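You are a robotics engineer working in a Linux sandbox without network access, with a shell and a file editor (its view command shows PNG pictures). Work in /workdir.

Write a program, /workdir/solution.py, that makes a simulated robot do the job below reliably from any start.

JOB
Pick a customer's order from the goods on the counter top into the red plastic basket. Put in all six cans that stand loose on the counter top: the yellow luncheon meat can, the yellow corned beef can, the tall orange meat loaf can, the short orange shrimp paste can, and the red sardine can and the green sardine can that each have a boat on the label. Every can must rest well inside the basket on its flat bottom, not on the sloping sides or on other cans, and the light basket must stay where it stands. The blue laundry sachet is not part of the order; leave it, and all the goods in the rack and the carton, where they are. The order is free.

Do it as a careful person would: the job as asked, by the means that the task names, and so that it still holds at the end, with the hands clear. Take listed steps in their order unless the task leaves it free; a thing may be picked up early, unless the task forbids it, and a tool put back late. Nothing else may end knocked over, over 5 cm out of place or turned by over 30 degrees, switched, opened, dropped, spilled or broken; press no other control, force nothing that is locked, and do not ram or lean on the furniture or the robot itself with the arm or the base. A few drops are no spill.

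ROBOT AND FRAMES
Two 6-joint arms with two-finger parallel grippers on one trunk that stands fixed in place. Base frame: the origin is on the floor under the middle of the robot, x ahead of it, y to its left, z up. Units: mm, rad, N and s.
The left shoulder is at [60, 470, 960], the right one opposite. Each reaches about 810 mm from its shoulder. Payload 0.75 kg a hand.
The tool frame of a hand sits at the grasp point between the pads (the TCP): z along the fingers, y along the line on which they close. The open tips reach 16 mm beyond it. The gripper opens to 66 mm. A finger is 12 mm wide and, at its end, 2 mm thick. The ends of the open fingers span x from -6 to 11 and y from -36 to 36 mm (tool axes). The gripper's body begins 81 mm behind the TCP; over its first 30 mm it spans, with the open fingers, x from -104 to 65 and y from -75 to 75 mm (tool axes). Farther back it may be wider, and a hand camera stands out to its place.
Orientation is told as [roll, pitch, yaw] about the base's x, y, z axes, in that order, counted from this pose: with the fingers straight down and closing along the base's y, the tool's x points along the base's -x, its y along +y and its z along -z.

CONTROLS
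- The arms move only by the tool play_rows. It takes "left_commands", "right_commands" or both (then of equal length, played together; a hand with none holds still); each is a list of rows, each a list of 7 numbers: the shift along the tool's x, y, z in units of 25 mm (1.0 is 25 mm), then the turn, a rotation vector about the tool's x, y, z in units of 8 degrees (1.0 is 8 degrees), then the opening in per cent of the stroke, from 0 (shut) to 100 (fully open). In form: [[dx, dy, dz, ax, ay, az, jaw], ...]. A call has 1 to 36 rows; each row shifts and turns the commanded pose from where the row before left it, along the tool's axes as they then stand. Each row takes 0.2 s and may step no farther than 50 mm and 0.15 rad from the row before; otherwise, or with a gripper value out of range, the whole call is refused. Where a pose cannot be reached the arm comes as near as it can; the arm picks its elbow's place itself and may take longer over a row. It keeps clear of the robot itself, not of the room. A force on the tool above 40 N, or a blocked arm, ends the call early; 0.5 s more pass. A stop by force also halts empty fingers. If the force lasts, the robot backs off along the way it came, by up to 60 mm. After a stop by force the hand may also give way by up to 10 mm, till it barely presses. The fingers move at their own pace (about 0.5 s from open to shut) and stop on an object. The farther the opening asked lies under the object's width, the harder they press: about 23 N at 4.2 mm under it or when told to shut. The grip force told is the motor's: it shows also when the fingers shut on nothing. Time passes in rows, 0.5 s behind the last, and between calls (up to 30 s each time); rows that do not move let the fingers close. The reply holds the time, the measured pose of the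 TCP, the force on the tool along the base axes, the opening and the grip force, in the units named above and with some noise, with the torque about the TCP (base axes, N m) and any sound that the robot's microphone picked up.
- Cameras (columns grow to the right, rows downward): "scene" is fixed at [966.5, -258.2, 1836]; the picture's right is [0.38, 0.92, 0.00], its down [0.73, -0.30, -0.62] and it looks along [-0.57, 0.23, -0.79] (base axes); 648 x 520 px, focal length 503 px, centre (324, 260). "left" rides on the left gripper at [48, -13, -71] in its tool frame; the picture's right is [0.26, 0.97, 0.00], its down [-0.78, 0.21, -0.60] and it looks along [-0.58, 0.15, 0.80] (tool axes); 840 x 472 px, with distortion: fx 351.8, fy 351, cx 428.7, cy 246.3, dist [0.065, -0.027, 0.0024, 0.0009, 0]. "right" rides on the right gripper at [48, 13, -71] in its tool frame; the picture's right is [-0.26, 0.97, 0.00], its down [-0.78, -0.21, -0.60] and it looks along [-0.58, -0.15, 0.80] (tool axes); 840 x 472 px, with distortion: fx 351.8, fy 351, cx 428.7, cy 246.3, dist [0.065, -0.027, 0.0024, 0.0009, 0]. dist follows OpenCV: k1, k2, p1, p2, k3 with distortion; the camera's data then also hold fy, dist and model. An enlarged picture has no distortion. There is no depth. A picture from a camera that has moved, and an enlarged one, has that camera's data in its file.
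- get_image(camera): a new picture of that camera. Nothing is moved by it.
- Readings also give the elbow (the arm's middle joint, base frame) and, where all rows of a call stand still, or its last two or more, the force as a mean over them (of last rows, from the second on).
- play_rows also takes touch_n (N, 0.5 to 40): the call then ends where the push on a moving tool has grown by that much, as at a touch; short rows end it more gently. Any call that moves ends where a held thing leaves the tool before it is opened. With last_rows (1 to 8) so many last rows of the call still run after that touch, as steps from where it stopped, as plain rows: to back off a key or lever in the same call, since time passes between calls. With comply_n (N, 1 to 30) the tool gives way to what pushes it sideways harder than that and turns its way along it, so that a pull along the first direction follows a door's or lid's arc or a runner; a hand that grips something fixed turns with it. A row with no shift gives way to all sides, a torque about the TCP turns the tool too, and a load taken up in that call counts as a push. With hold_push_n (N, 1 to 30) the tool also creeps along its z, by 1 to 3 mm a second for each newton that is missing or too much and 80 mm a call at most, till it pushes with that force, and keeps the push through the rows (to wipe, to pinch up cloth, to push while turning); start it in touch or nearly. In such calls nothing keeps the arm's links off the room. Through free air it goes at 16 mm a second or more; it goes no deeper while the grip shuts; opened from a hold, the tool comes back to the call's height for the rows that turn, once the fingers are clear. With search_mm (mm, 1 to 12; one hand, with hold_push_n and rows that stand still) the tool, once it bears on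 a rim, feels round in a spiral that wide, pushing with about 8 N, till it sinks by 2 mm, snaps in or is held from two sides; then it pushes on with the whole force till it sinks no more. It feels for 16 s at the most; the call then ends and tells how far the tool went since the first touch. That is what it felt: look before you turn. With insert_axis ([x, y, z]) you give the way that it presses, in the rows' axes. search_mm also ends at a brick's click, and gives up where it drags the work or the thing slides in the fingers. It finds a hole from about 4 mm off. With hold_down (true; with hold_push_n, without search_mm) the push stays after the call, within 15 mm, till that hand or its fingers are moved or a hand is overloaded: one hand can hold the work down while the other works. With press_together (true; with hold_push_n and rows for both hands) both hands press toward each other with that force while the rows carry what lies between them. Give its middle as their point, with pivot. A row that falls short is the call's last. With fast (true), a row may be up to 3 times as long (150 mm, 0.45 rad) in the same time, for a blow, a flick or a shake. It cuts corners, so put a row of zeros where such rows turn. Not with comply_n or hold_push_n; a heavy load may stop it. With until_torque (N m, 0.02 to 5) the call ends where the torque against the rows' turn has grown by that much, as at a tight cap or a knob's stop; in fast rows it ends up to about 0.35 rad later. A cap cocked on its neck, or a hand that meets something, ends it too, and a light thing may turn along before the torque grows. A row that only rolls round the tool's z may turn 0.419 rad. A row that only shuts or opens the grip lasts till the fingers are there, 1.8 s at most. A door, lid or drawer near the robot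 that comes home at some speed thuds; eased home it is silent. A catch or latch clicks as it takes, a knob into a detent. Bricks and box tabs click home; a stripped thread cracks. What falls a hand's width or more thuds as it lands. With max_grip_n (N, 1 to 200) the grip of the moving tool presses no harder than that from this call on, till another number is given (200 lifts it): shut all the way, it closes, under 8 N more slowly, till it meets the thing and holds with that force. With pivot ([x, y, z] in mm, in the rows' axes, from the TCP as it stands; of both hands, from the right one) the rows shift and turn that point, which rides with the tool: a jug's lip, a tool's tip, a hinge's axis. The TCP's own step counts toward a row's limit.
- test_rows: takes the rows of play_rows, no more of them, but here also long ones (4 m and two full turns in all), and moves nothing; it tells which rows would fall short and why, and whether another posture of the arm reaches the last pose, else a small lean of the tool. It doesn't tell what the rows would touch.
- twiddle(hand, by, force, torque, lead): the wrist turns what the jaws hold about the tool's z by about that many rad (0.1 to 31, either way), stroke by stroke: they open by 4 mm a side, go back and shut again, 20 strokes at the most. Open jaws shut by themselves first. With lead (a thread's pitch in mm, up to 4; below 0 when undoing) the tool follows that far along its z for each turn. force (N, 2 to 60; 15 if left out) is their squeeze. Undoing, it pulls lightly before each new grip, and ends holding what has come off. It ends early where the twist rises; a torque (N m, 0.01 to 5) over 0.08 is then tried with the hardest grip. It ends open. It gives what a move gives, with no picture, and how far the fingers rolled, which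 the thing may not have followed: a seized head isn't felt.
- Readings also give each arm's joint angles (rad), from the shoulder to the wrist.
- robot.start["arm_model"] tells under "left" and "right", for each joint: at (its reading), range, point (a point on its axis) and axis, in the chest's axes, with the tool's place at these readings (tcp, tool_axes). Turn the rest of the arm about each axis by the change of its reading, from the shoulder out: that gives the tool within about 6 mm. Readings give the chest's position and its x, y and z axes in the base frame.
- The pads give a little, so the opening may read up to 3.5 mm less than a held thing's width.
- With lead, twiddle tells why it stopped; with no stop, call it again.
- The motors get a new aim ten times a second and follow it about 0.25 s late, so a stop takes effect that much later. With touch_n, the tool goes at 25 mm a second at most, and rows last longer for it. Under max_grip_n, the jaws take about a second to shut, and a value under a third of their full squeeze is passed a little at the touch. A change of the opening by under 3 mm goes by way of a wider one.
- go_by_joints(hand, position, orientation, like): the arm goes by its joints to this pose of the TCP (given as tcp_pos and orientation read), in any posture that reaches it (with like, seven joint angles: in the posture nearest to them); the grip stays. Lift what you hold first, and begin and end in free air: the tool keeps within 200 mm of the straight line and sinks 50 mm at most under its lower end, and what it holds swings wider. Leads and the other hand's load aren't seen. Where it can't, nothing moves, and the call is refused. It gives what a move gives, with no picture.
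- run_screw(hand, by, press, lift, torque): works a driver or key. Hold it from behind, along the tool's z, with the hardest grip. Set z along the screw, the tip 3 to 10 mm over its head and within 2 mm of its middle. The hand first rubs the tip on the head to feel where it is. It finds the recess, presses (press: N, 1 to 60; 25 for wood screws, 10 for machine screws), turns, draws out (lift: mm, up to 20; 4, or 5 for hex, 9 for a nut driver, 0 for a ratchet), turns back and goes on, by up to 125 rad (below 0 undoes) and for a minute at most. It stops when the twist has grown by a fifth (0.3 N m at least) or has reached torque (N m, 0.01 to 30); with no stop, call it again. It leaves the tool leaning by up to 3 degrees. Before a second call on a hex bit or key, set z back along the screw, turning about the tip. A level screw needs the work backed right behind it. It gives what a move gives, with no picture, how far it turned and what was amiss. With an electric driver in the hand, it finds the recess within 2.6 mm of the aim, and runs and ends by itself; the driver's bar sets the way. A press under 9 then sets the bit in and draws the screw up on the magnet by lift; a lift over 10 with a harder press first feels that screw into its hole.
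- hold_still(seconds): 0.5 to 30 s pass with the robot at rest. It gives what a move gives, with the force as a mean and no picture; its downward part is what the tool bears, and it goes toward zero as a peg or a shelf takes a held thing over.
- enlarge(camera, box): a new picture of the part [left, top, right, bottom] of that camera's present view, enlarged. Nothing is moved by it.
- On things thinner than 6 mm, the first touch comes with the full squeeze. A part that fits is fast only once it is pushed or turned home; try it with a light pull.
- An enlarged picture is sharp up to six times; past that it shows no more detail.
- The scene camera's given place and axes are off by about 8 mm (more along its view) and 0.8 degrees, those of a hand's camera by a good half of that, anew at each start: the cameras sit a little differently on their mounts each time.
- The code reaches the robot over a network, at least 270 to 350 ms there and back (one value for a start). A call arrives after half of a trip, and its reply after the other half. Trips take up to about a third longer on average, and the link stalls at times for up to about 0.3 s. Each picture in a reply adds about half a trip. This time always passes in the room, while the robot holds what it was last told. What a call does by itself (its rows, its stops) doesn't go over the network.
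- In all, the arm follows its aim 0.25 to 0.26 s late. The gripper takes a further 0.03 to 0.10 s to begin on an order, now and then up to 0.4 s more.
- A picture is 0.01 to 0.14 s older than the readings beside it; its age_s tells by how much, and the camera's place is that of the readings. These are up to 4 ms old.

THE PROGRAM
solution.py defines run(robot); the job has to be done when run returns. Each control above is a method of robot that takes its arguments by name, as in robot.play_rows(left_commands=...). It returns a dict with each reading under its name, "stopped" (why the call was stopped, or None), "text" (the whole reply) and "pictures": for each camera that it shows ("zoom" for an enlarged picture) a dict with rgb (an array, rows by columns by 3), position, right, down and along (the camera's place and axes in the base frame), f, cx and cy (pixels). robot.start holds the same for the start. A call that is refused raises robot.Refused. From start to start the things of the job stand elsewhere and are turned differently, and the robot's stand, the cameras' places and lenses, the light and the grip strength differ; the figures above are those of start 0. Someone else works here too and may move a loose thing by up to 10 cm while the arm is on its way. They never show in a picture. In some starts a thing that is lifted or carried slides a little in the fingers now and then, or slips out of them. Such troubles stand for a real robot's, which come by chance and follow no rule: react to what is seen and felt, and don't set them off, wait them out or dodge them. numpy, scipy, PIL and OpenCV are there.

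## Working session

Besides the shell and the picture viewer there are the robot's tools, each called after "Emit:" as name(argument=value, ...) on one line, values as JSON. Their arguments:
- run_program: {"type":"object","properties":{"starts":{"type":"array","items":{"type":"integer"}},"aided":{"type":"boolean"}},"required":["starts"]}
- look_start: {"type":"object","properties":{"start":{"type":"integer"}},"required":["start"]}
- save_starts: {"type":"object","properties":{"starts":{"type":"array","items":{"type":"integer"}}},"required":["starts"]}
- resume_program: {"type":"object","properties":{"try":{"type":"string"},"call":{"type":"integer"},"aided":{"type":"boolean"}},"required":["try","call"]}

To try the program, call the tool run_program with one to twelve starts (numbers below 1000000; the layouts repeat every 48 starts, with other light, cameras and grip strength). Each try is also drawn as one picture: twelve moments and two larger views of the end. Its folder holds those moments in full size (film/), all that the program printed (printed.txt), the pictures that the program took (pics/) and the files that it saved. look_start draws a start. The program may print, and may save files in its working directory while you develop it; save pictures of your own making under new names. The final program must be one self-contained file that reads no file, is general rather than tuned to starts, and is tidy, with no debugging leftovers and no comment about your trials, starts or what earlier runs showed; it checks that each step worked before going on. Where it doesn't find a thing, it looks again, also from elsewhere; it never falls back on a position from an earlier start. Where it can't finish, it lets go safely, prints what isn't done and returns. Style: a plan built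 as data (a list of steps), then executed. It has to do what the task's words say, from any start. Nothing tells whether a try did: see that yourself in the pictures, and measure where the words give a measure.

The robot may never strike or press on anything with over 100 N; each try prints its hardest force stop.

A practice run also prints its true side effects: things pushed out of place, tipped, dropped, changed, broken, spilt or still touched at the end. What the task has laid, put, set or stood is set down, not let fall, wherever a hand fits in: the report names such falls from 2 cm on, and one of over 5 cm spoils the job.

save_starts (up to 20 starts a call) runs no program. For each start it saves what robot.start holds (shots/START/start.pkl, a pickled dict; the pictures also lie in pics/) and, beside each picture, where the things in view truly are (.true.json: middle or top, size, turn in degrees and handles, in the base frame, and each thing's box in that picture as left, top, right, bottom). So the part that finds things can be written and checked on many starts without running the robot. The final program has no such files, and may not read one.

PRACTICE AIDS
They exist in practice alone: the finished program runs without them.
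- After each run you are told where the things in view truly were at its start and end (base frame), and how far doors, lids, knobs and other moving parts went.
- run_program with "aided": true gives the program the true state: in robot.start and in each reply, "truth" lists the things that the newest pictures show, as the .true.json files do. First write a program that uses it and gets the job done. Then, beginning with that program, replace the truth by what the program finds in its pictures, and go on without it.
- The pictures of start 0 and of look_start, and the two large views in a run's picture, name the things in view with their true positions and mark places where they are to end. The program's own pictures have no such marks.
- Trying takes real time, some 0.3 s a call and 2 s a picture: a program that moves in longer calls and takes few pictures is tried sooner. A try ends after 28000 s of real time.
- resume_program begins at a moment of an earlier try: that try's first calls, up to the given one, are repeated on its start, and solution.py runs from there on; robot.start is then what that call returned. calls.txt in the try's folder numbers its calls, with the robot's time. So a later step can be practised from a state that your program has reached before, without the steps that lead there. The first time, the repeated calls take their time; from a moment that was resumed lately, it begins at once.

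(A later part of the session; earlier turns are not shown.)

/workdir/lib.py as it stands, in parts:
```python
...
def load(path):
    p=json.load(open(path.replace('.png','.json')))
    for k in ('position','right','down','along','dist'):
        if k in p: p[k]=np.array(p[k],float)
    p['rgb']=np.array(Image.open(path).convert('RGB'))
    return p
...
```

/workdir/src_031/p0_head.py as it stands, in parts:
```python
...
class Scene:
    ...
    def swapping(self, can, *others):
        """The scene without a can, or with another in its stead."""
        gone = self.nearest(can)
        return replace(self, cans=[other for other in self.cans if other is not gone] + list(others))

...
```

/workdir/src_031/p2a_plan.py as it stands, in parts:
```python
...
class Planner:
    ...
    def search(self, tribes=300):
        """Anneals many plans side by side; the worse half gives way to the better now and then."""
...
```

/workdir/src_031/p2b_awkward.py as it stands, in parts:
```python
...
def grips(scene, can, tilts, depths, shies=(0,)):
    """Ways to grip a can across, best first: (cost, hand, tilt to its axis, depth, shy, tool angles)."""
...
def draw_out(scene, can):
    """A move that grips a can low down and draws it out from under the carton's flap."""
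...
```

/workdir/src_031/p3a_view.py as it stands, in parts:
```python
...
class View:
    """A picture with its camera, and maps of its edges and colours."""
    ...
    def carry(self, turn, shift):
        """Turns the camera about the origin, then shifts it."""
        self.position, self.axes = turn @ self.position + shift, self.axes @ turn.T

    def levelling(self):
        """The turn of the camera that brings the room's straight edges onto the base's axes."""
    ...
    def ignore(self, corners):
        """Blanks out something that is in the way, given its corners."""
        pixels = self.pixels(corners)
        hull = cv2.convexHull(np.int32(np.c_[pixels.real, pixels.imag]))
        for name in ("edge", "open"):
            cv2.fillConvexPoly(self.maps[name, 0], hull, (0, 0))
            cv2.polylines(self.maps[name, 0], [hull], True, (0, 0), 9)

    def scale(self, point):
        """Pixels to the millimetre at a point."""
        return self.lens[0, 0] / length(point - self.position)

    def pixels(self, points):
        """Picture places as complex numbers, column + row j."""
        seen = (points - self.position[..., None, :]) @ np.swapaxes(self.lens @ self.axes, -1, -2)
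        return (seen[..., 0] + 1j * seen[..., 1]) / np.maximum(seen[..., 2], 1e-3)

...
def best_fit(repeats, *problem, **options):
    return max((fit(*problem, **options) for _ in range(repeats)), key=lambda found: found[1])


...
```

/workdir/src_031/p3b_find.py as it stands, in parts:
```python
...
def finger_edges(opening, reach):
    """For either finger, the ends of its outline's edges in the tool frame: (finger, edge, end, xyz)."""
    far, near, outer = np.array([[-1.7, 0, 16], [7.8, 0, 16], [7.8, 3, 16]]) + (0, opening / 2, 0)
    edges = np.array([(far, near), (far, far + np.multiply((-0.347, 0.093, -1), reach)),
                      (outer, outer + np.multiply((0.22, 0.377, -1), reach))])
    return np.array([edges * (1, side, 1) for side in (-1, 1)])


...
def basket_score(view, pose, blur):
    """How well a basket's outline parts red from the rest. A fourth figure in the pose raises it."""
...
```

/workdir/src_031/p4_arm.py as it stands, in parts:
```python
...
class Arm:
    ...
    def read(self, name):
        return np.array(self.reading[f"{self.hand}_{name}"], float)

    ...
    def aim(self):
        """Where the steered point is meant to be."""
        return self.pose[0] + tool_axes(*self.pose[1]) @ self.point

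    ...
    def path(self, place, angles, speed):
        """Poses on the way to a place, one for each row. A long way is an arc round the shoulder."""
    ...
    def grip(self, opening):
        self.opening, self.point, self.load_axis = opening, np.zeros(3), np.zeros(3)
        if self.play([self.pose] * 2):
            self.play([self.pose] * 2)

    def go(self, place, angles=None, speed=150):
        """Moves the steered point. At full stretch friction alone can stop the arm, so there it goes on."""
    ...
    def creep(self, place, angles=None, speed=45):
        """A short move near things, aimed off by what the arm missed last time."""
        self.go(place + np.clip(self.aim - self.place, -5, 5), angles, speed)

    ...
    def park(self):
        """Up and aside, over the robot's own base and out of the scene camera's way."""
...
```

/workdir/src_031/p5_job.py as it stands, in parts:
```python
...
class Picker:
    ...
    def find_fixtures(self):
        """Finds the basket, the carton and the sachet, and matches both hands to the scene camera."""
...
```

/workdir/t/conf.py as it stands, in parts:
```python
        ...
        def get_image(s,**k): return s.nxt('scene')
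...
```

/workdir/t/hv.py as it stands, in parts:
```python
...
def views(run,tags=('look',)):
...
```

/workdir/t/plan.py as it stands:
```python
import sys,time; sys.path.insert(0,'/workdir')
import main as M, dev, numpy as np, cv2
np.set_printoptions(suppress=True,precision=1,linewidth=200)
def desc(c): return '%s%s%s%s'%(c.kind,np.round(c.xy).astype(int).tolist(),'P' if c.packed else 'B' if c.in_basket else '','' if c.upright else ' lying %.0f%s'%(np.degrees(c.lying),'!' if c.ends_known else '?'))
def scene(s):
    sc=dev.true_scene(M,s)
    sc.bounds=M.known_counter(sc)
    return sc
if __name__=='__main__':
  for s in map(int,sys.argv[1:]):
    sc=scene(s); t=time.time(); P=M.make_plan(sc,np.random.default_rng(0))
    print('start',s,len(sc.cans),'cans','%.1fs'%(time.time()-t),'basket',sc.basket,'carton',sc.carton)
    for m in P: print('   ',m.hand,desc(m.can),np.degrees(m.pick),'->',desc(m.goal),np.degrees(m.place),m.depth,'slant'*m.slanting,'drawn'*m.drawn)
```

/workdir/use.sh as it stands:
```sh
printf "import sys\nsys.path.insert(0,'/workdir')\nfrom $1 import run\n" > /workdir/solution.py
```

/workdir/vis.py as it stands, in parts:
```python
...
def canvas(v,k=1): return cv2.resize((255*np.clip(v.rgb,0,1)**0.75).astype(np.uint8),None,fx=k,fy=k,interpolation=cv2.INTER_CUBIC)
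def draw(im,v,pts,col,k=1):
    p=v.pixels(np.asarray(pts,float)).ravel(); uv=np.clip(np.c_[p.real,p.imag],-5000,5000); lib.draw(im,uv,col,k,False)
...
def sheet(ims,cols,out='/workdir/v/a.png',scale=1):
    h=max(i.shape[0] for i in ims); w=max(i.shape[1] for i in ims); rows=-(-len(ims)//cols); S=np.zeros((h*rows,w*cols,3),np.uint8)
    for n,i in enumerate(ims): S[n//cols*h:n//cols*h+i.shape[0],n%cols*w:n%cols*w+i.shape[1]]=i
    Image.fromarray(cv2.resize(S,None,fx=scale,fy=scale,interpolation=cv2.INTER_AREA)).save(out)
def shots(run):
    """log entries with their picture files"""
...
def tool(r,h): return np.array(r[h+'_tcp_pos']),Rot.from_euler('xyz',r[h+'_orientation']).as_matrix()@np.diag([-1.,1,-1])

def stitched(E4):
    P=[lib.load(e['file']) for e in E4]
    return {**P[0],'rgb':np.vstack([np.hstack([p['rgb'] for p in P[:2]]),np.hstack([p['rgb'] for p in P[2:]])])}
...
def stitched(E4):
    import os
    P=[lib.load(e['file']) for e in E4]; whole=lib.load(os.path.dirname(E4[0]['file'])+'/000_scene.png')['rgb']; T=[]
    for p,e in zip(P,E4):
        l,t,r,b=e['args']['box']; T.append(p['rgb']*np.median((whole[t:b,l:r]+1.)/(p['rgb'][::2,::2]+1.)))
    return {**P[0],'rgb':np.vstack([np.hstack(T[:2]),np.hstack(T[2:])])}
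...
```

View /workdir/v/a.png

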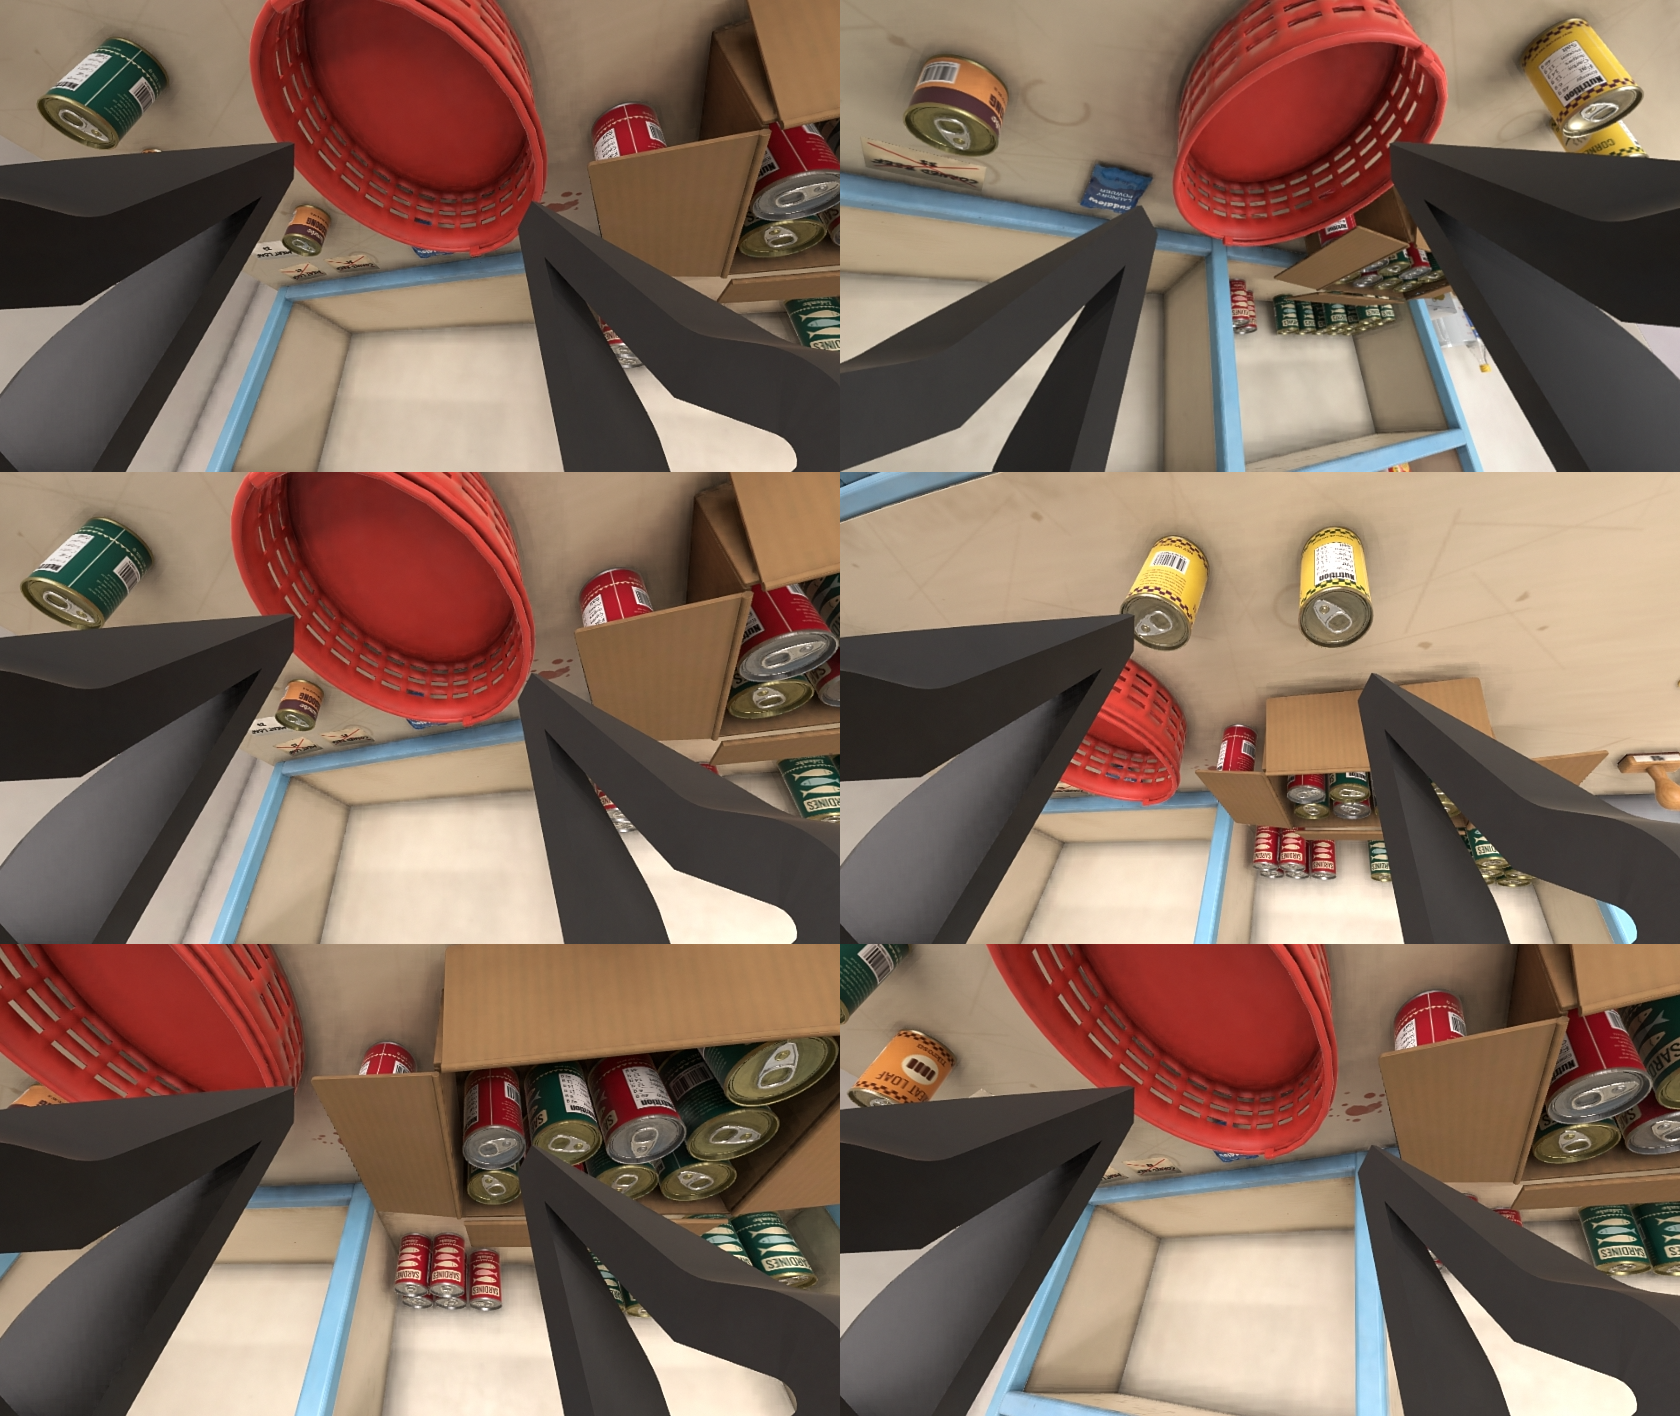

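```bash
cd /workdir/t && python - <<'E'
import json
for s in (45,47):
    for c in ('scene','left','right'):
        T=json.load(open(f'/workdir/shots/{s}/pics/000_{c}.true.json'))['things']
        for t in T:
            if 'carton' in t['name'] or 'card' in t['name']: print(s,c,t)
E
cat > d45.py <<'E'
from plan import *
dev.CARTON[45]=(705,450)
for s in (45,47,43,15):
  for dx,dy in ((0,0),(-4,-4),(4,4)):
    sc=scene(s); can=[c for c in sc.cans if c.kind=='red'][0]; sc.carton=sc.carton+(dx,dy); sc.cans=[can]
    t=time.time(); G=M.grips(sc.swapping(can),can,np.radians(np.arange(45,82,6)),np.arange(24,55,6),(0,10,18)); t=time.time()-t; m=M.draw_out(sc,can)
    print(s,dx,dy,'%.1fs'%t,len(G),[(round(g[0],2),g[3],g[4],np.degrees(g[5])[:2].round()) for g in G[:3]],m and (np.degrees(m.pick),m.depth,m.shy,m.goal.xy))
E
python d45.py
cd /workdir; cat > exp3.py <<'E'
import sys; sys.path.insert(0,'/workdir')
import numpy as np, main as M
np.set_printoptions(suppress=True,precision=1,linewidth=200)
def log(*a): print(*a,file=open('notes.txt','a'))
def run(robot):
    p=M.Picker(robot)
    for a in p.arms.values(): a.park()
    p.find_fixtures()
    sc=p.scene; arm=p.arms['left']; drift=p.eyes.drift['left']
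    log('carton',sc.carton,'basket',sc.basket,'drift',drift)
    def flap(tag):
        T=robot.get_image(camera='scene')['truth']
        log(tag,[{k:v for k,v in t.items() if k not in('box',)} for t in T if 'right flap' in t['name']],'F',arm.read('contact_force'),'place',arm.place,'err',arm.place-arm.aim)
    hinge=np.array([sc.carton[0]-95,sc.carton[1]-125,1020.])+drift
    def at(deg,inx,r=78):
        a=np.radians(deg); return hinge+np.array([inx,-r*np.cos(a),r*np.sin(a)])
    ang=np.radians([0,45,0])
    arm.go(np.array([480,200,1120.]),ang,speed=150)
    arm.grip(0); arm.opening=0.01
    arm.point=np.array([0,0,16.])
    flap('start')
    for top in (25,55,85,115):
        arm.go(at(-28,-25)+(0,0,70),speed=100)
        arm.go(at(-28,-25),speed=60)
        arm.creep(at(-28,18),speed=40)
        flap('under')
        for d in range(-13,top+1,14):
            arm.go(at(d,18),speed=60)
        flap('lifted to %d'%d)
        arm.go(at(d,-25),speed=40)
        flap('released')
        robot.hold_still(seconds=5)
        flap('5 s later')
        arm.go(at(d,-25)+(0,0,30),speed=80)
        arm.go(np.array([at(-28,-25)[0],at(-28,-25)[1],max(arm.aim[2],1060)]),speed=80)
E
sh use.sh exp3
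```

```text
45 scene {'name': 'price card', 'centre': [630.0, -300.0, 920.0], 'size': [90.0, 50.0, 0.0], 'yaw': -82.0, 'tilt': 0, 'foot_top_z': [920.0, 920.0], 'box': [394, 446, 436, 515]}
45 left {'name': 'price card', 'centre': [630.0, -300.0, 920.0], 'size': [90.0, 50.0, 0.0], 'yaw': -82.0, 'tilt': 0, 'foot_top_z': [920.0, 920.0]}
45 right {'name': 'price card', 'centre': [630.0, -300.0, 920.0], 'size': [90.0, 50.0, 0.0], 'yaw': -82.0, 'tilt': 0, 'foot_top_z': [920.0, 920.0], 'box': [600, 315, 629, 345]}
47 scene {'name': 'price card', 'centre': [580.0, -350.0, 920.0], 'size': [90.0, 50.0, 0.0], 'yaw': -82.0, 'tilt': 0, 'foot_top_z': [920.0, 920.0], 'box': [536, 407, 566, 421]}
47 scene {'name': 'sardine carton front flap', 'centre': [543.0, 400.0, 983.0], 'handles': [[529.0, 400.0, 947.0]], 'moves': 'turns', 'axis': [0.0, -1.0, 0.0], 'pivot': [561.0, 400.0, 1026.0], 'now': 248.0, 'shut_open': [0.0, 252.0], 'box': [178, 122, 264, 223]}
47 scene {'name': 'sardine carton right flap', 'centre': [655.0, 229.0, 1017.0], 'handles': [[655.0, 191.0, 1013.0]], 'moves': 'turns', 'axis': [1.0, 0.0, 0.0], 'pivot': [655.0, 276.0, 1022.0], 'now': 186.0, 'shut_open': [0.0, 194.0], 'box': [266, 139, 376, 207]}
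47 scene {'name': 'card drawer', 'centre': [398.0, 432.0, 848.0], 'handles': [[223.0, 433.0, 866.0]], 'moves': 'slides', 'axis': [-1.0, 0.0, 0.0], 'now': 0.0, 'shut_open': [0.0, 280.0], 'box': [18, 218, 166, 385]}
47 left {'name': 'price card', 'centre': [580.0, -350.0, 920.0], 'size': [90.0, 50.0, 0.0], 'yaw': -82.0, 'tilt': 0, 'foot_top_z': [920.0, 920.0]}
47 left {'name': 'sardine carton front flap', 'centre': [543.0, 400.0, 983.0], 'handles': [[529.0, 400.0, 947.0]], 'moves': 'turns', 'axis': [0.0, -1.0, 0.0], 'pivot': [561.0, 400.0, 1026.0], 'now': 248.0, 'shut_open': [0.0, 252.0], 'box': [444, 287, 645, 401]}
47 left {'name': 'sardine carton right flap', 'centre': [655.0, 229.0, 1017.0], 'handles': [[655.0, 191.0, 1013.0]], 'moves': 'turns', 'axis': [1.0, 0.0, 0.0], 'pivot': [655.0, 276.0, 1022.0], 'now': 186.0, 'shut_open': [0.0, 194.0], 'box': [337, 342, 442, 448]}
47 left {'name': 'card drawer', 'centre': [398.0, 432.0, 848.0], 'handles': [[223.0, 433.0, 866.0]], 'moves': 'slides', 'axis': [-1.0, 0.0, 0.0], 'now': 0.0, 'shut_open': [0.0, 280.0], 'box': [625, 19, 738, 72]}
47 right {'name': 'price card', 'centre': [580.0, -350.0, 920.0], 'size': [90.0, 50.0, 0.0], 'yaw': -82.0, 'tilt': 0, 'foot_top_z': [920.0, 920.0], 'box': [545, 271, 619, 316]}
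47 right {'name': 'sardine carton front flap', 'centre': [543.0, 400.0, 983.0], 'handles': [[529.0, 400.0, 947.0]], 'moves': 'turns', 'axis': [0.0, -1.0, 0.0], 'pivot': [561.0, 400.0, 1026.0], 'now': 248.0, 'shut_open': [0.0, 252.0]}
47 right {'name': 'sardine carton right flap', 'centre': [655.0, 229.0, 1017.0], 'handles': [[655.0, 191.0, 1013.0]], 'moves': 'turns', 'axis': [1.0, 0.0, 0.0], 'pivot': [655.0, 276.0, 1022.0], 'now': 186.0, 'shut_open': [0.0, 194.0]}
47 right {'name': 'card drawer', 'centre': [398.0, 432.0, 848.0], 'handles': [[223.0, 433.0, 866.0]], 'moves': 'slides', 'axis': [-1.0, 0.0, 0.0], 'now': 0.0, 'shut_open': [0.0, 280.0]}
45 0 0 4.3s 67 [(np.float64(0.46), np.float64(42.0), np.float64(0.0), array([ 5., 63.])), (np.float64(0.53), np.float64(48.0), np.float64(10.0), array([10., 57.])), (np.float64(0.53), np.float64(54.0), np.float64(10.0), array([ 5., 57.]))] None
45 -4 -4 4.3s 24 [(np.float64(0.56), np.float64(54.0), np.float64(18.0), array([10., 57.])), (np.float64(0.65), np.float64(42.0), np.float64(10.0), array([ 5., 63.])), (np.float64(0.74), np.float64(42.0), np.float64(0.0), array([ 5., 63.]))] None
45 4 4 4.7s 108 [(np.float64(0.33), np.float64(54.0), np.float64(10.0), array([ 5., 57.])), (np.float64(0.35), np.float64(48.0), np.float64(0.0), array([ 0., 63.])), (np.float64(0.39), np.float64(54.0), np.float64(10.0), array([10., 57.]))] None
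47 0 0 4.9s 0 [] None
47 -4 -4 5.0s 0 [] None
47 4 4 4.7s 0 [] None
43 0 0 5.0s 127 [(np.float64(0.45), np.float64(42.0), np.float64(10.0), array([20., 63.])), (np.float64(0.56), np.float64(42.0), np.float64(10.0), array([25., 57.])), (np.float64(0.56), np.float64(48.0), np.float64(10.0), array([20., 63.]))] (array([ 5., 69.,  0.]), np.float64(30.0), np.float64(18.0), array([503.4, 214.9]))
43 -4 -4 4.8s 54 [(np.float64(0.63), np.float64(42.0), np.float64(10.0), array([20., 63.])), (np.float64(0.72), np.float64(48.0), np.float64(18.0), array([20., 63.])), (np.float64(0.74), np.float64(42.0), np.float64(10.0), array([25., 63.]))] None
43 4 4 5.1s 233 [(np.float64(0.23), np.float64(36.0), np.float64(0.0), array([25., 63.])), (np.float64(0.23), np.float64(36.0), np.float64(0.0), array([20., 63.])), (np.float64(0.32), np.float64(42.0), np.float64(10.0), array([20., 63.]))] (array([ 5., 69.,  0.]), np.float64(36.0), np.float64(10.0), array([511.4, 215.6]))
15 0 0 4.1s 1 [(np.float64(1.13), np.float64(36.0), np.float64(18.0), array([ 5., 75.]))] (array([ 5., 75.,  0.]), np.float64(36.0), np.float64(18.0), array([510.5, 188.1]))
15 -4 -4 3.8s 0 [] None
15 4 4 3.1s 3 [(np.float64(0.77), np.float64(36.0), np.float64(18.0), array([ 5., 75.])), (np.float64(1.05), np.float64(42.0), np.float64(18.0), array([10., 69.])), (np.float64(1.4), np.float64(42.0), np.float64(18.0), array([ 5., 69.]))] (array([ 5., 75.,  0.]), np.float64(36.0), np.float64(18.0), array([510.5, 188.1]))
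```

Emit:
run_program(starts=[47], aided=true)

```text
start 47: the program ran to its end; ended at 162 s after 97 calls; force stops 0; side effects: top carton right was changed; picture: runs/033_start47/film.png
truly, at the start (base frame, mm): shrimp paste can middle [635.0, -186.0, 947.0], turned -177.0 degrees; plastic basket middle [530.0, 57.0, 963.0], turned -178.0 degrees; luncheon meat can middle [353.0, 243.0, 964.0], turned 122.0 degrees; boat-label sardine can middle [393.0, -183.0, 964.0], turned 15.0 degrees; boat-label sardine can middle [625.0, 216.0, 964.0], turned 85.0 degrees; corned beef can middle [373.0, 378.0, 964.0], turned 25.0 degrees; meat loaf can middle [486.0, -298.0, 964.0], turned 176.0 degrees; red basket handle middle [528.0, 121.0, 1010.0], turned to -0.0 degrees (shut 0.0, open 180.0); price card middle [580.0, -350.0, 920.0], turned -82.0 degrees; sardine carton front flap middle [543.0, 400.0, 983.0], turned to 248.0 degrees (shut 0.0, open 252.0); sardine carton right flap middle [655.0, 229.0, 1017.0], turned to 186.0 degrees (shut 0.0, open 194.0); card drawer middle [398.0, 432.0, 848.0], slid to 0.0 (shut 0.0, open 280.0); fish-label sardine can middle [655.0, 313.0, 968.0], turned 92.0 degrees
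truly, at the end (base frame, mm): shrimp paste can middle [635.0, -186.0, 947.0], turned -177.0 degrees; plastic basket middle [530.0, 57.0, 963.0], turned -178.0 degrees; luncheon meat can middle [353.0, 243.0, 964.0], turned 122.0 degrees; boat-label sardine can middle [393.0, -183.0, 964.0], turned 15.0 degrees; boat-label sardine can middle [625.0, 216.0, 964.0], turned 85.0 degrees; corned beef can middle [373.0, 378.0, 964.0], turned 25.0 degrees; meat loaf can middle [486.0, -298.0, 964.0], turned 176.0 degrees; red basket handle middle [528.0, 121.0, 1010.0], turned to -0.0 degrees (shut 0.0, open 180.0); sardine carton right flap middle [659.0, 302.0, 1060.0], turned to 54.7 degrees (shut 0.0, open 194.0); fish-label sardine can middle [658.0, 312.0, 968.0], turned 93.0 degrees; sardine carton front flap middle [546.0, 397.0, 983.0], turned to 248.1 degrees (shut 0.0, open 252.0); fish-label sardine can middle [658.0, 370.0, 968.0], turned 3.0 degrees; fish-label sardine can middle [715.0, 313.0, 968.0], turned -87.0 degrees; sardine carton middle [657.0, 399.0, 970.0], turned -89.0 degrees; fish-label sardine can middle [715.0, 371.0, 968.0], turned 19.0 degrees; fish-label sardine can middle [657.0, 428.0, 968.0], turned 20.0 degrees
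truly, parts that move: red basket handle turns from 0 (shut) to 180 (open) degrees: -0 at the start, -0 to -0 on the way, -0 at the end; sardine carton front flap turns from 0 (shut) to 252 (open) degrees: 248 at the start, 248 to 248.1 on the way, 248.1 at the end; sardine carton right flap turns from 0 (shut) to 194 (open) degrees: 186 at the start, 54.7 to 186.1 on the way, 54.7 at the end; card drawer slides from 0 (shut) to 280 (open) mm: 0 at the start, 0 to 0 on the way, 0 at the end; cloth drawer slides from 0 (shut) to 280 (open) mm: 0 at the start, 0 to 0 on the way, 0 at the end
```

```bash
cd /workdir && sed -e "s/'name': 'sardine carton right flap', //; s/'moves': 'turns', 'axis'/ax/; s/'shut_open': \[0.0, 194.0\]//; s/'handles': \[\[[^]]*\]\], //" runs/033_start47/notes.txt
```

```text
carton [660.4 401.1] basket [528.1  53.7   3.2] drift [-0.7 -2.3  0. ]
start [{'centre': [655.0, 229.0, 1017.0], ax: [1.0, 0.0, 0.0], 'pivot': [655.0, 276.0, 1022.0], 'now': 186.0, }] F [-11.9  11.3  -9.1] place [ 490.5  197.7 1107.9] err [-0.8 -2.3 -0.8]
under [{'centre': [657.0, 229.0, 1017.0], ax: [1.0, 0.01, 0.0], 'pivot': [657.0, 275.0, 1022.0], 'now': 186.1, }] F [-18.7  12.6  -3.2] place [580.4 203.6 980.9] err [-1.4 -2.4 -1.4]
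lifted to 15 [{'centre': [659.0, 240.0, 1053.0], ax: [1.0, 0.02, 0.0], 'pivot': [659.0, 275.0, 1022.0], 'now': 138.3, }] F [-0.9 -0.2 -9.8] place [ 581.8  196.4 1039.1] err [-0.9 -2.2 -1.1]
released [{'centre': [659.0, 240.0, 1054.0], ax: [1.0, 0.02, 0.0], 'pivot': [659.0, 275.0, 1022.0], 'now': 137.6, }] F [ 15.8 -13.4   4. ] place [ 540.5  200.1 1039.2] err [ 0.8  1.6 -1. ]
5 s later [{'centre': [659.0, 240.0, 1054.0], ax: [1.0, 0.02, 0.0], 'pivot': [659.0, 275.0, 1022.0], 'now': 137.6, }] F [ 15.8 -13.4   4. ] place [ 540.5  200.1 1039.2] err [ 0.8  1.6 -1. ]
under [{'centre': [659.0, 240.0, 1054.0], ax: [1.0, 0.02, 0.0], 'pivot': [659.0, 275.0, 1022.0], 'now': 137.6, }] F [-15.8  11.1  -3.6] place [582.9 204.1 980.8] err [-0.8 -0.3 -2.6]
lifted to 43 [{'centre': [659.0, 255.0, 1064.0], ax: [1.0, 0.02, 0.0], 'pivot': [659.0, 275.0, 1022.0], 'now': 115.2, }] F [-1.1 -1.4 -9.8] place [ 581.8  215.  1070.8] err [-1.  -1.9 -2.4]
released [{'centre': [659.0, 255.0, 1065.0], ax: [1.0, 0.02, 0.0], 'pivot': [659.0, 275.0, 1022.0], 'now': 114.7, }] F [ 16.2 -12.    5.6] place [ 540.7  217.9 1071.7] err [ 1.   1.1 -1.5]
5 s later [{'centre': [659.0, 255.0, 1065.0], ax: [1.0, 0.02, 0.0], 'pivot': [659.0, 275.0, 1022.0], 'now': 114.7, }] F [ 16.2 -12.    5.6] place [ 540.7  217.9 1071.7] err [ 1.   1.1 -1.5]
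under [{'centre': [659.0, 255.0, 1065.0], ax: [1.0, 0.02, 0.0], 'pivot': [659.0, 275.0, 1022.0], 'now': 114.7, }] F [-12.3   9.   -1.9] place [582.5 204.1 982.5] err [-0.6 -1.1 -0.8]
lifted to 85 [{'centre': [659.0, 280.0, 1069.0], ax: [1.0, 0.02, 0.0], 'pivot': [659.0, 275.0, 1022.0], 'now': 84.0, }] F [ 18.7 -12.2   7.3] place [ 581.8  265.2 1098.8] err [-0.9 -1.9  1.1]
released [{'centre': [659.0, 280.0, 1069.0], ax: [1.0, 0.02, 0.0], 'pivot': [659.0, 275.0, 1022.0], 'now': 83.5, }] F [16.8 -9.1  7.3] place [ 539.3  268.3 1099.3] err [-0.4  1.2  1.6]
5 s later [{'centre': [659.0, 280.0, 1069.0], ax: [1.0, 0.02, 0.0], 'pivot': [659.0, 275.0, 1022.0], 'now': 83.5, }] F [16.8 -9.1  7.3] place [ 539.3  268.3 1099.3] err [-0.4  1.2  1.6]
under [{'centre': [659.0, 280.0, 1069.0], ax: [1.0, 0.02, 0.0], 'pivot': [659.0, 275.0, 1022.0], 'now': 83.5, }] F [-14.7   9.8  -3.5] place [583.1 202.6 982.7] err [-0.5 -0.3 -0.3]
lifted to 113 [{'centre': [659.0, 301.0, 1061.0], ax: [1.0, 0.02, 0.0], 'pivot': [659.0, 275.0, 1022.0], 'now': 56.3, }] F [18.  -9.9  5.8] place [ 582.1  304.8 1092.9] err [-0.7  0.5  1.1]
released [{'centre': [659.0, 302.0, 1060.0], ax: [1.0, 0.02, 0.0], 'pivot': [659.0, 275.0, 1022.0], 'now': 54.7, }] F [15.8 -6.8  5.7] place [ 539.1  305.2 1094.2] err [-0.6  0.8  2.4]
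5 s later [{'centre': [659.0, 302.0, 1060.0], ax: [1.0, 0.02, 0.0], 'pivot': [659.0, 275.0, 1022.0], 'now': 54.7, }] F [15.8 -6.8  5.7] place [ 539.1  305.2 1094.2] err [-0.6  0.8  2.4]
```

View /workdir/runs/033_start47/film.png

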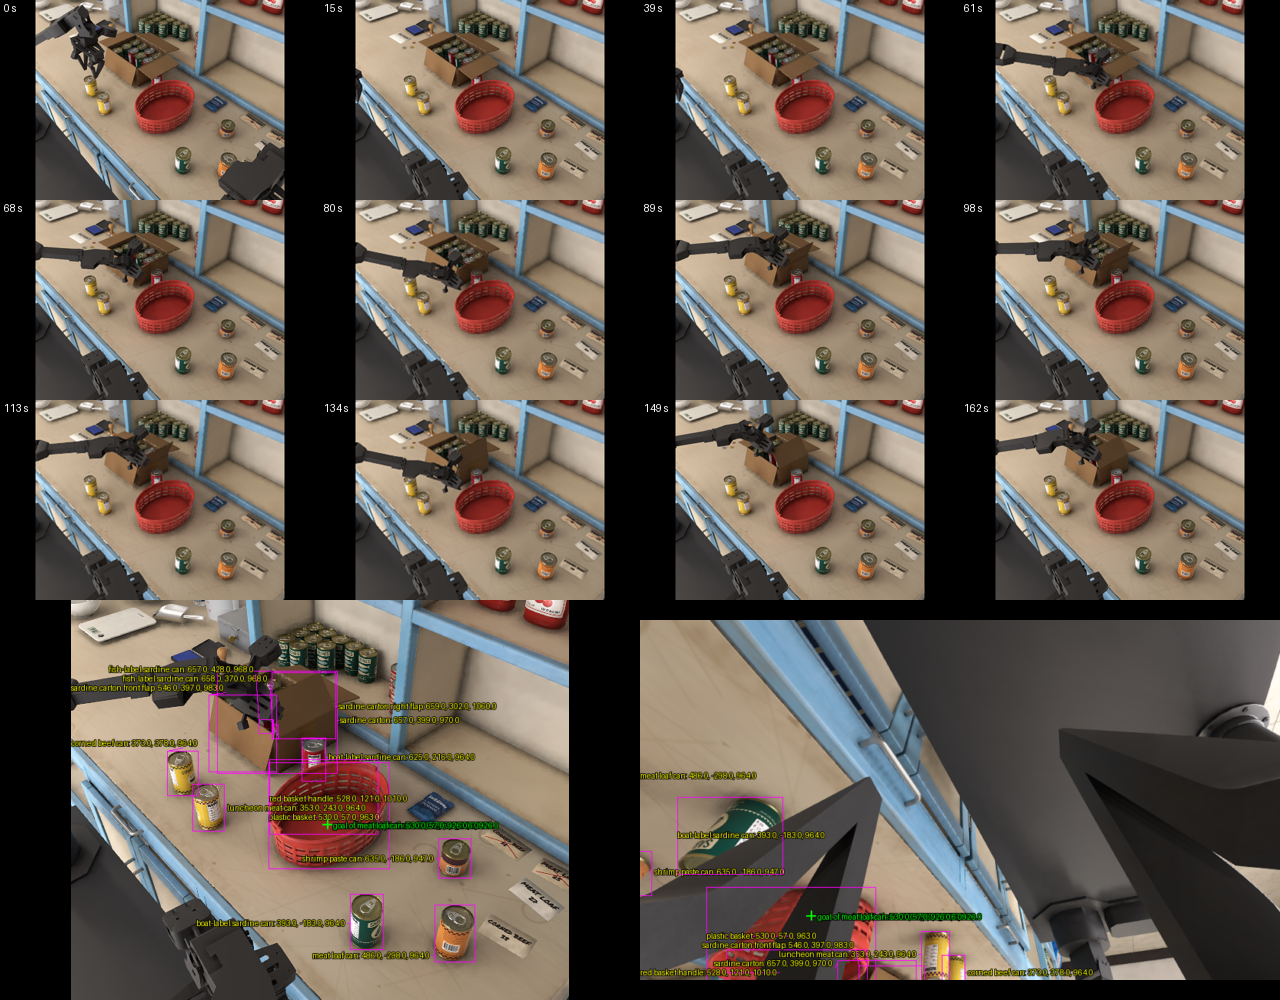

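```bash
cd /workdir && python - <<'E'
import glob,re,numpy as np
R=[]
for f in sorted(glob.glob('runs/02[5-9]_*/notes.txt')):
    for l in open(f):
        if l.startswith('FIX'):
            m=re.search(r'basket \[([^\]]*)\].*?array\(\[([^\]]*)\]\).*?carton (\[[^\]]*\]|None) (\[[^\]]*\]|None)',l)
            if m and m.group(3)!='None' and m.group(4)!='None':
                v=lambda s:np.array([float(x) for x in re.findall(r'-?\d+\.?\d*',s)])
                b,bt,c,ct=map(v,m.groups())
                R.append(np.r_[c-ct,b-bt,ct]); 
            elif m: print(f,m.group(3),m.group(4))
            break
R=np.array(R); np.set_printoptions(suppress=True,precision=1,linewidth=200)
print(len(R),'mean',R.mean(0),'sd',R.std(0),'max',abs(R).max(0))
print(R[:,:2].T)
E
cat t/cart.py; sed -n 1,30p t/surv2.py; ls runs/033_start47/pics | grep -v json | tr '\n' ' '; cat runs/033_start47/pics/016_left.json | head -50 | tr -d ' \n'
```

```text
runs/029_start24029/notes.txt [677.1 511.4] None
31 mean [  7.4   5.8   1.7   0.  732.5 393.5] sd [ 3.8  4.8  3.6  4.4 39.8 50.4] max [ 14.6  14.2   9.6  10.4 805.  550. ]
[[ 3.5  7.5  5.9  1.   8.2  7.7 10.3 12.9  1.1  8.8  7.9 14.4 11.2  6.1 13.1  1.1  6.1 12.4  6.8  0.4  6.3  3.2  7.4  5.4  6.  10.  14.6  9.7  7.3  6.2  7.7]
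 [ 2.7 11.1  4.4 -0.2  0.9 -0.8  7.2 11.   8.8 10.8 -4.6 14.2  8.6  0.5  9.7  0.1  6.7  4.5 12.4  2.7  1.6  6.1  5.8 -2.5  6.1 13.3 11.9  3.7  8.2  8.4  6.6]]
import sys; sys.path.insert(0,'/workdir')
from vis import *
run='runs/018_start15'; E=shots(run)
v=M.View(stitched(E[1:5][::-1])) if 0 else None
e=[e for e in E if e['call']=='enlarge'][:4]
ims=[]
for x in e:
    P=lib.load(x['file']); ims.append(P['rgb'])
sheet(ims[::-1],2)
import sys,time; sys.path.insert(0,'/workdir')
from vis import *
for s in range(int(sys.argv[1]),36,2):
    if f'runs/015_start{s}' in RUNS: continue
    v=M.View(lib.load(f'shots/{s}/pics/000_scene.png')); T=dev.true_scene(M,s)
    b=M.find_basket(v,12,rng)
    if b is None: print(s,'NO BASKET'); continue
    v.position[2]-=b[3]; off=b[:2]-T.basket[:2]; v.position[:2]-=off; b[:2]-=off; c=M.find_carton([v],rng)
    head='%d off %s dz %.0f yaw %.1f %.2f carton %s'%(s,off.round(),b[3],np.degrees(M.wrap(b[2]-T.basket[2])),M.basket_score(v,b[:3],.6),c if c is None else (c[:2]-(T.carton[:2] if T.carton is not None else 0)).round()); b=b[:3]
    spots=M.counter_grid(4); spots=spots[(M.depth_inside(b,M.RIM_AXES,spots)<-12)]
    if c is not None: spots=spots[(abs(spots-c[:2])>np.add(M.CARTON_HALF,15)).any(1)]
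    sg=list(M.standing_cans(v,spots,False,rng)); ch=M.choose(v,sg,M.ORDER); out=[]
    for can,val in ch:
        n=min(T.cans,key=lambda t:M.length(t.xy-can.xy)); d=can.xy-n.xy
        out.append('%s%.2f'%(can.kind[0],val)+('/%.0f'%M.length(d) if M.length(d)<18 and n.kind==can.kind else ' BAD %s@%.0f %s'%(n.kind,M.length(d),can.xy.round())))
    rest=sorted([(round(float(val),2),can.kind,can.xy.round().tolist()) for can,val in sg if not any(M.clash(v,can,o) for o,_ in ch)])[::-1][:1]
    print(head,'|',len(ch),' '.join(out),rest if rest[0][0]>.4 else '')
000_left.png 000_right.png 000_scene.png 009_scene.png 010_zoom.png 011_zoom.png 012_zoom.png 013_zoom.png 016_left.png 021_right.png 025_scene.png 026_zoom.png 027_zoom.png 028_zoom.png 029_zoom.png 033_scene.png 038_scene.png 042_scene.png 044_scene.png 047_scene.png 054_scene.png 061_scene.png 063_scene.png 066_scene.png 073_scene.png 083_scene.png 085_scene.png 087_scene.png 094_scene.png 106_scene.png 108_scene.png 110_scene.png {"position":[361.0,180.7,1213.1],"right":[0.4647,0.8806,-0.0929],"down":[0.5079,-0.1791,0.8426],"along":[0.7253,-0.4387,-0.5304],"f":351.8,"cx":428.7,"cy":246.3,"fy":351.0,"dist":[0.065,-0.027,0.0024,0.0009,0],"model":"radial","age_s":0.107}
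```

```bash
cd /workdir && cat vis.py && cat lib.py | head -30 && ls runs | grep -E "^0(2[3-9])" | tr '\n' ' '; python - <<'E'
import json,glob
seen=set()
for f in glob.glob('/workdir/shots/*/pics/000_*.true.json'):
    T=json.load(open(f))['things']
    c=[t for t in T if t['name']=='sardine carton']
    for t in T:
        if 'carton' in t['name'] and t['name'] not in seen and c:
            seen.add(t['name']); print(c[0]['centre'],t)
E
```

```text
import sys,glob,pickle,json,numpy as np,cv2
sys.path.insert(0,'/workdir')
import main as M, lib, dev
from PIL import Image
from scipy.spatial.transform import Rotation as Rot
np.set_printoptions(suppress=True,precision=1,linewidth=200)
rng=np.random.default_rng(0)
_bal=M.View.balance
def _keep(s,rgb):
    g=_bal(s,rgb); s.rgb=np.float32(rgb*g); return g
M.View.balance=_keep
def canvas(v,k=1): return cv2.resize((255*np.clip(v.rgb,0,1)**0.75).astype(np.uint8),None,fx=k,fy=k,interpolation=cv2.INTER_CUBIC)
def draw(im,v,pts,col,k=1):
    p=v.pixels(np.asarray(pts,float)).ravel(); uv=np.clip(np.c_[p.real,p.imag],-5000,5000); lib.draw(im,uv,col,k,False)
def drawcan(im,v,lid,axis,h,col,k=1):
    s=M.CanShape(v,np.array(lid,float),np.array(axis,float),h)
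    s.along_outline(lambda c:draw(im,v,c,col,k) or 0)
def sheet(ims,cols,out='/workdir/v/a.png',scale=1):
    h=max(i.shape[0] for i in ims); w=max(i.shape[1] for i in ims); rows=-(-len(ims)//cols); S=np.zeros((h*rows,w*cols,3),np.uint8)
    for n,i in enumerate(ims): S[n//cols*h:n//cols*h+i.shape[0],n%cols*w:n%cols*w+i.shape[1]]=i
    Image.fromarray(cv2.resize(S,None,fx=scale,fy=scale,interpolation=cv2.INTER_AREA)).save(out)
def shots(run):
    """log entries with their picture files"""
    L=pickle.load(open(f'/workdir/{run}/log.pkl','rb')); F=[f for f in sorted(glob.glob(f'/workdir/{run}/pics/*.png'),key=lambda f:int(f.split('/')[-1].split('_')[0])) if '/000_' not in f]
    last={}
    for e in L:
        last={**last,**e['reply']}; e['reply']=last
    E=[e for e in L if e['pics']]
    assert len(E)==len(F),(len(E),len(F))
    for e,f in zip(E,F): e['file']=f
    return E
def tool(r,h): return np.array(r[h+'_tcp_pos']),Rot.from_euler('xyz',r[h+'_orientation']).as_matrix()@np.diag([-1.,1,-1])

def stitched(E4):
    P=[lib.load(e['file']) for e in E4]
    return {**P[0],'rgb':np.vstack([np.hstack([p['rgb'] for p in P[:2]]),np.hstack([p['rgb'] for p in P[2:]])])}
def surveys(run):
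    E=[e for e in shots(run) if e['tag']=='survey']
    return [E[i:i+4] for i in range(0,len(E),4)]
def scene_of(e):
    b=e['things']['basket']; b=np.array([*b['centre'][:2],np.radians(b['yaw'])]); out=[]
    for n,t in e['things'].items():
        if n in('basket','carton') or t['centre'][2]<900: continue
        xy=np.array(t['centre'][:2]); c=M.Can(dev.KIND.get(n,n),xy,in_basket=bool(M.depth_inside(b,M.FLOOR_AXES,xy)>0)); c.t=t; out.append(c)
    c=e["things"].get("carton"); return M.Scene(b,out,None if c is None else np.array(c[:2]))
RUNS=[f'runs/015_start{s}' for s in (0,1,4,5,6,8,11,12,13,16,17,19)]
def stitched(E4):
    import os
    P=[lib.load(e['file']) for e in E4]; whole=lib.load(os.path.dirname(E4[0]['file'])+'/000_scene.png')['rgb']; T=[]
    for p,e in zip(P,E4):
        l,t,r,b=e['args']['box']; T.append(p['rgb']*np.median((whole[t:b,l:r]+1.)/(p['rgb'][::2,::2]+1.)))
    return {**P[0],'rgb':np.vstack([np.hstack(T[:2]),np.hstack(T[2:])])}
import os
def mounts(run):
    f=f'/workdir/{run}/mounts.pkl'
    if not os.path.exists(f):
        s=int(run.split('start')[1]); S=pickle.load(open(f'/workdir/shots/{s%48}/start.pkl','rb')); out={}
        for h in M.HANDS:
            v=M.View(S['pictures'][h]); p,T=tool(S,h); v.position=(v.position-p)@T; v.axes=v.axes@T
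            sh,sc=M.best_fit(3,lambda t,b:M.finger_score(v,t,b),np.zeros(3),[6,6,6],3.5,rng); out[h]=(v.position+sh,v.axes,sh,sc)
        pickle.dump(out,open(f,'wb'))
    return pickle.load(open(f,'rb'))
def handview(run,e,twist=np.eye(3),**k):
    h=list(e['pics'])[0]; v=M.View(lib.load(e['file']),**k); p,T=tool(e['reply'],h); T=T@twist; m=mounts(run)[h]
    v.position,v.axes=p+T@m[0],m[1]@T.T
    for f in M.finger_edges(e['reply'][h+'_grip_width'],62): v.ignore(p+f.reshape(-1,3)@T.T)
    return h,v,p,T
def twists(run):
    f=f'/workdir/{run}/twists.pkl'
    if not os.path.exists(f):
        sys.path.insert(0,'/workdir/t'); import reg; out={}
        for e in shots(run):
            if e['tag']=='calibrate':
                h,v,p,T=handview(run,e); w,_,_=reg.manhattan(v); out[h]=M.rotation(np.radians(w)@T)
        pickle.dump(out,open(f,'wb'))
    return pickle.load(open(f,'rb'))
def truecan(e):
    n=e['tag'].split(' ',1)[1]; t=e['things'][n]; c=M.Can(dev.KIND.get(n,n),np.array(t['centre'][:2])); return c,np.array(t['centre'])+M.UP*c.height/2,t
import numpy as np, json, cv2, pickle, glob
from PIL import Image
from scipy.spatial.transform import Rotation as Rot
R0=np.diag([-1.,1,-1])
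def load(path):
    p=json.load(open(path.replace('.png','.json')))
    for k in ('position','right','down','along','dist'):
        if k in p: p[k]=np.array(p[k],float)
    p['rgb']=np.array(Image.open(path).convert('RGB'))
    return p
def camR(p):
    M=np.array([p['right'],p['down'],p['along']]); u,s,v=np.linalg.svd(M); return u@v
def project(p,X,R=None,t=None):
    R=camR(p) if R is None else R; t=p['position'] if t is None else t
    c=(np.asarray(X,float)-t)@R.T
    x=c[...,0]/c[...,2]; y=c[...,1]/c[...,2]
    if 'dist' in p:
        k1,k2,p1,p2,k3=p['dist']; r2=x*x+y*y; g=1+k1*r2+k2*r2*r2+k3*r2**3
        x,y=x*g+2*p1*x*y+p2*(r2+2*x*x), y*g+p1*(r2+2*y*y)+2*p2*x*y
    return np.stack([p['f']*x+p['cx'],p.get('fy',p['f'])*y+p['cy']],-1)
def ell(c,a,b,yaw,z,n=90):
    t=np.linspace(0,2*np.pi,n,endpoint=False); x=a*np.cos(t); y=b*np.sin(t)
    return np.stack([c[0]+x*np.cos(yaw)-y*np.sin(yaw),c[1]+x*np.sin(yaw)+y*np.cos(yaw),np.full(n,z)],-1)
def draw(img,uv,col,s=1,closed=True):
    cv2.polylines(img,[np.round(((uv+0.5)*s-0.5)*16).astype(np.int32)],closed,col,1,cv2.LINE_AA,4)
def truth(s,cam='scene'): return json.load(open(f'/workdir/shots/{s}/pics/000_{cam}.true.json'))['things']
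023_start17 023_start19 023_start24 023_start25 023_start26 023_start27 023_start28 023_start31 024_start28 024_start29 024_start30 024_start32 024_start33 024_start35 025_start28 025_start32 025_start50 025_start55 025_start57 026_start49 026_start51 026_start53 026_start55 026_start58 026_start62 026_start74 027_start48 027_start52 027_start53 027_start54 027_start56 027_start60 027_start63 028_start123465 028_start250045 028_start31028 028_start480002 028_start654354 028_start777755 028_start90016 028_start999957 029_start14425 029_start19227 029_start24029 029_start4822 029_start9623 [655.0, 500.0, 970.0] {'name': 'sardine carton front flap', 'centre': [543.0, 500.0, 983.0], 'handles': [[529.0, 500.0, 947.0]], 'moves': 'turns', 'axis': [0.0, -1.0, 0.0], 'pivot': [561.0, 500.0, 1026.0], 'now': 248.0, 'shut_open': [0.0, 252.0], 'box': [603, 235, 648, 275]}
[655.0, 500.0, 970.0] {'name': 'sardine carton right flap', 'centre': [655.0, 329.0, 1017.0], 'handles': [[655.0, 291.0, 1013.0]], 'moves': 'turns', 'axis': [1.0, 0.0, 0.0], 'pivot': [655.0, 376.0, 1022.0], 'now': 186.0, 'shut_open': [0.0, 194.0], 'box': [608, 250, 648, 300]}
[655.0, 500.0, 970.0] {'name': 'sardine carton', 'centre': [655.0, 500.0, 970.0], 'size': [250.0, 190.0, 100.0], 'yaw': -90.0, 'tilt': 0, 'foot_top_z': [920.0, 1020.0], 'box': [615, 240, 648, 311]}
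[655.0, 400.0, 970.0] {'name': 'sardine carton left flap', 'centre': [655.0, 571.0, 1017.0], 'handles': [[655.0, 609.0, 1013.0]], 'moves': 'turns', 'axis': [-1.0, 0.0, 0.0], 'pivot': [655.0, 524.0, 1022.0], 'now': 186.0, 'shut_open': [0.0, 194.0], 'box': [193, 62, 272, 105]}
```

```bash
cd /workdir/t && cat > cv.py <<'E'
"""collects the three fixture views of aided runs, registered to the true basket"""
import sys; sys.path.insert(0,'/workdir')
from vis import *
def fixture_views(run):
    E=shots(run); out=[]
    b=E[0]['things']['basket']; b=np.array([*b['centre'][:2],np.radians(b['yaw'])])
    Z=[e for e in E if e['call']=='enlarge'][:4][::-1]
    v=M.View(stitched(Z)); views=[v]
    for e in [e for e in E if e['tag']=='look'][:2]:
        h=list(e['pics'])[0]; v=M.View(lib.load(e['file'])); p,T=tool(e['reply'],h)
        S=M.View(lib.load(f'/workdir/{run}/pics/000_{h}.png'))
        for f in M.finger_edges(66,62): v.ignore(p+f.reshape(-1,3)@T.T)
        w=p-200*T[:,2]; R=v.levelling(); v.carry(R,w-R@w); views.append(v)
    for v in views:
        pose,val=M.best_fit(3,lambda t,bl:M.basket_score(v,t,bl),np.r_[b,0],(12,12,0.05,8),v.scale(np.r_[b[:2],1006]),rng,rounds=18)
        v.position-=np.r_[pose[:2]-b[:2],pose[3]]
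    car=[e['things'].get('carton') for e in E if e['things'].get('carton') is not None]
    return views,b,(np.array(car[0][:2],float) if car else None)
if __name__=='__main__':
    ims=[]
    for run in sys.argv[1:]:
        V,b,c=fixture_views('runs/'+run)
        for v,k in zip(V[:2],(2,2)):
            im=canvas(v,k); x,y=95,125
            flaps=[[(-x,s*124,102),(x,s*124,102),(x,s*218,92),(-x,s*218,92)] for s in (-1,1)]+[[(-94,-y,106),(-94,y,106),(-129,y,20),(-129,-y,20)]]
            for f in flaps: f=np.array(f+f[:1],float)+np.r_[c,920]; draw(im,v,f,(0,255,255),k)
            p=v.pixels(np.r_[c-(60,80),1000][None])[0]*k; X,Y=int(np.clip(p.real-400,0,im.shape[1]-800)),int(np.clip(p.imag-300,0,im.shape[0]-600))
            ims.append(im[Y:Y+600,X:X+800])
    sheet(ims,2)
E
python cv.py 027_start63 026_start55
```

```text
(no output)
```

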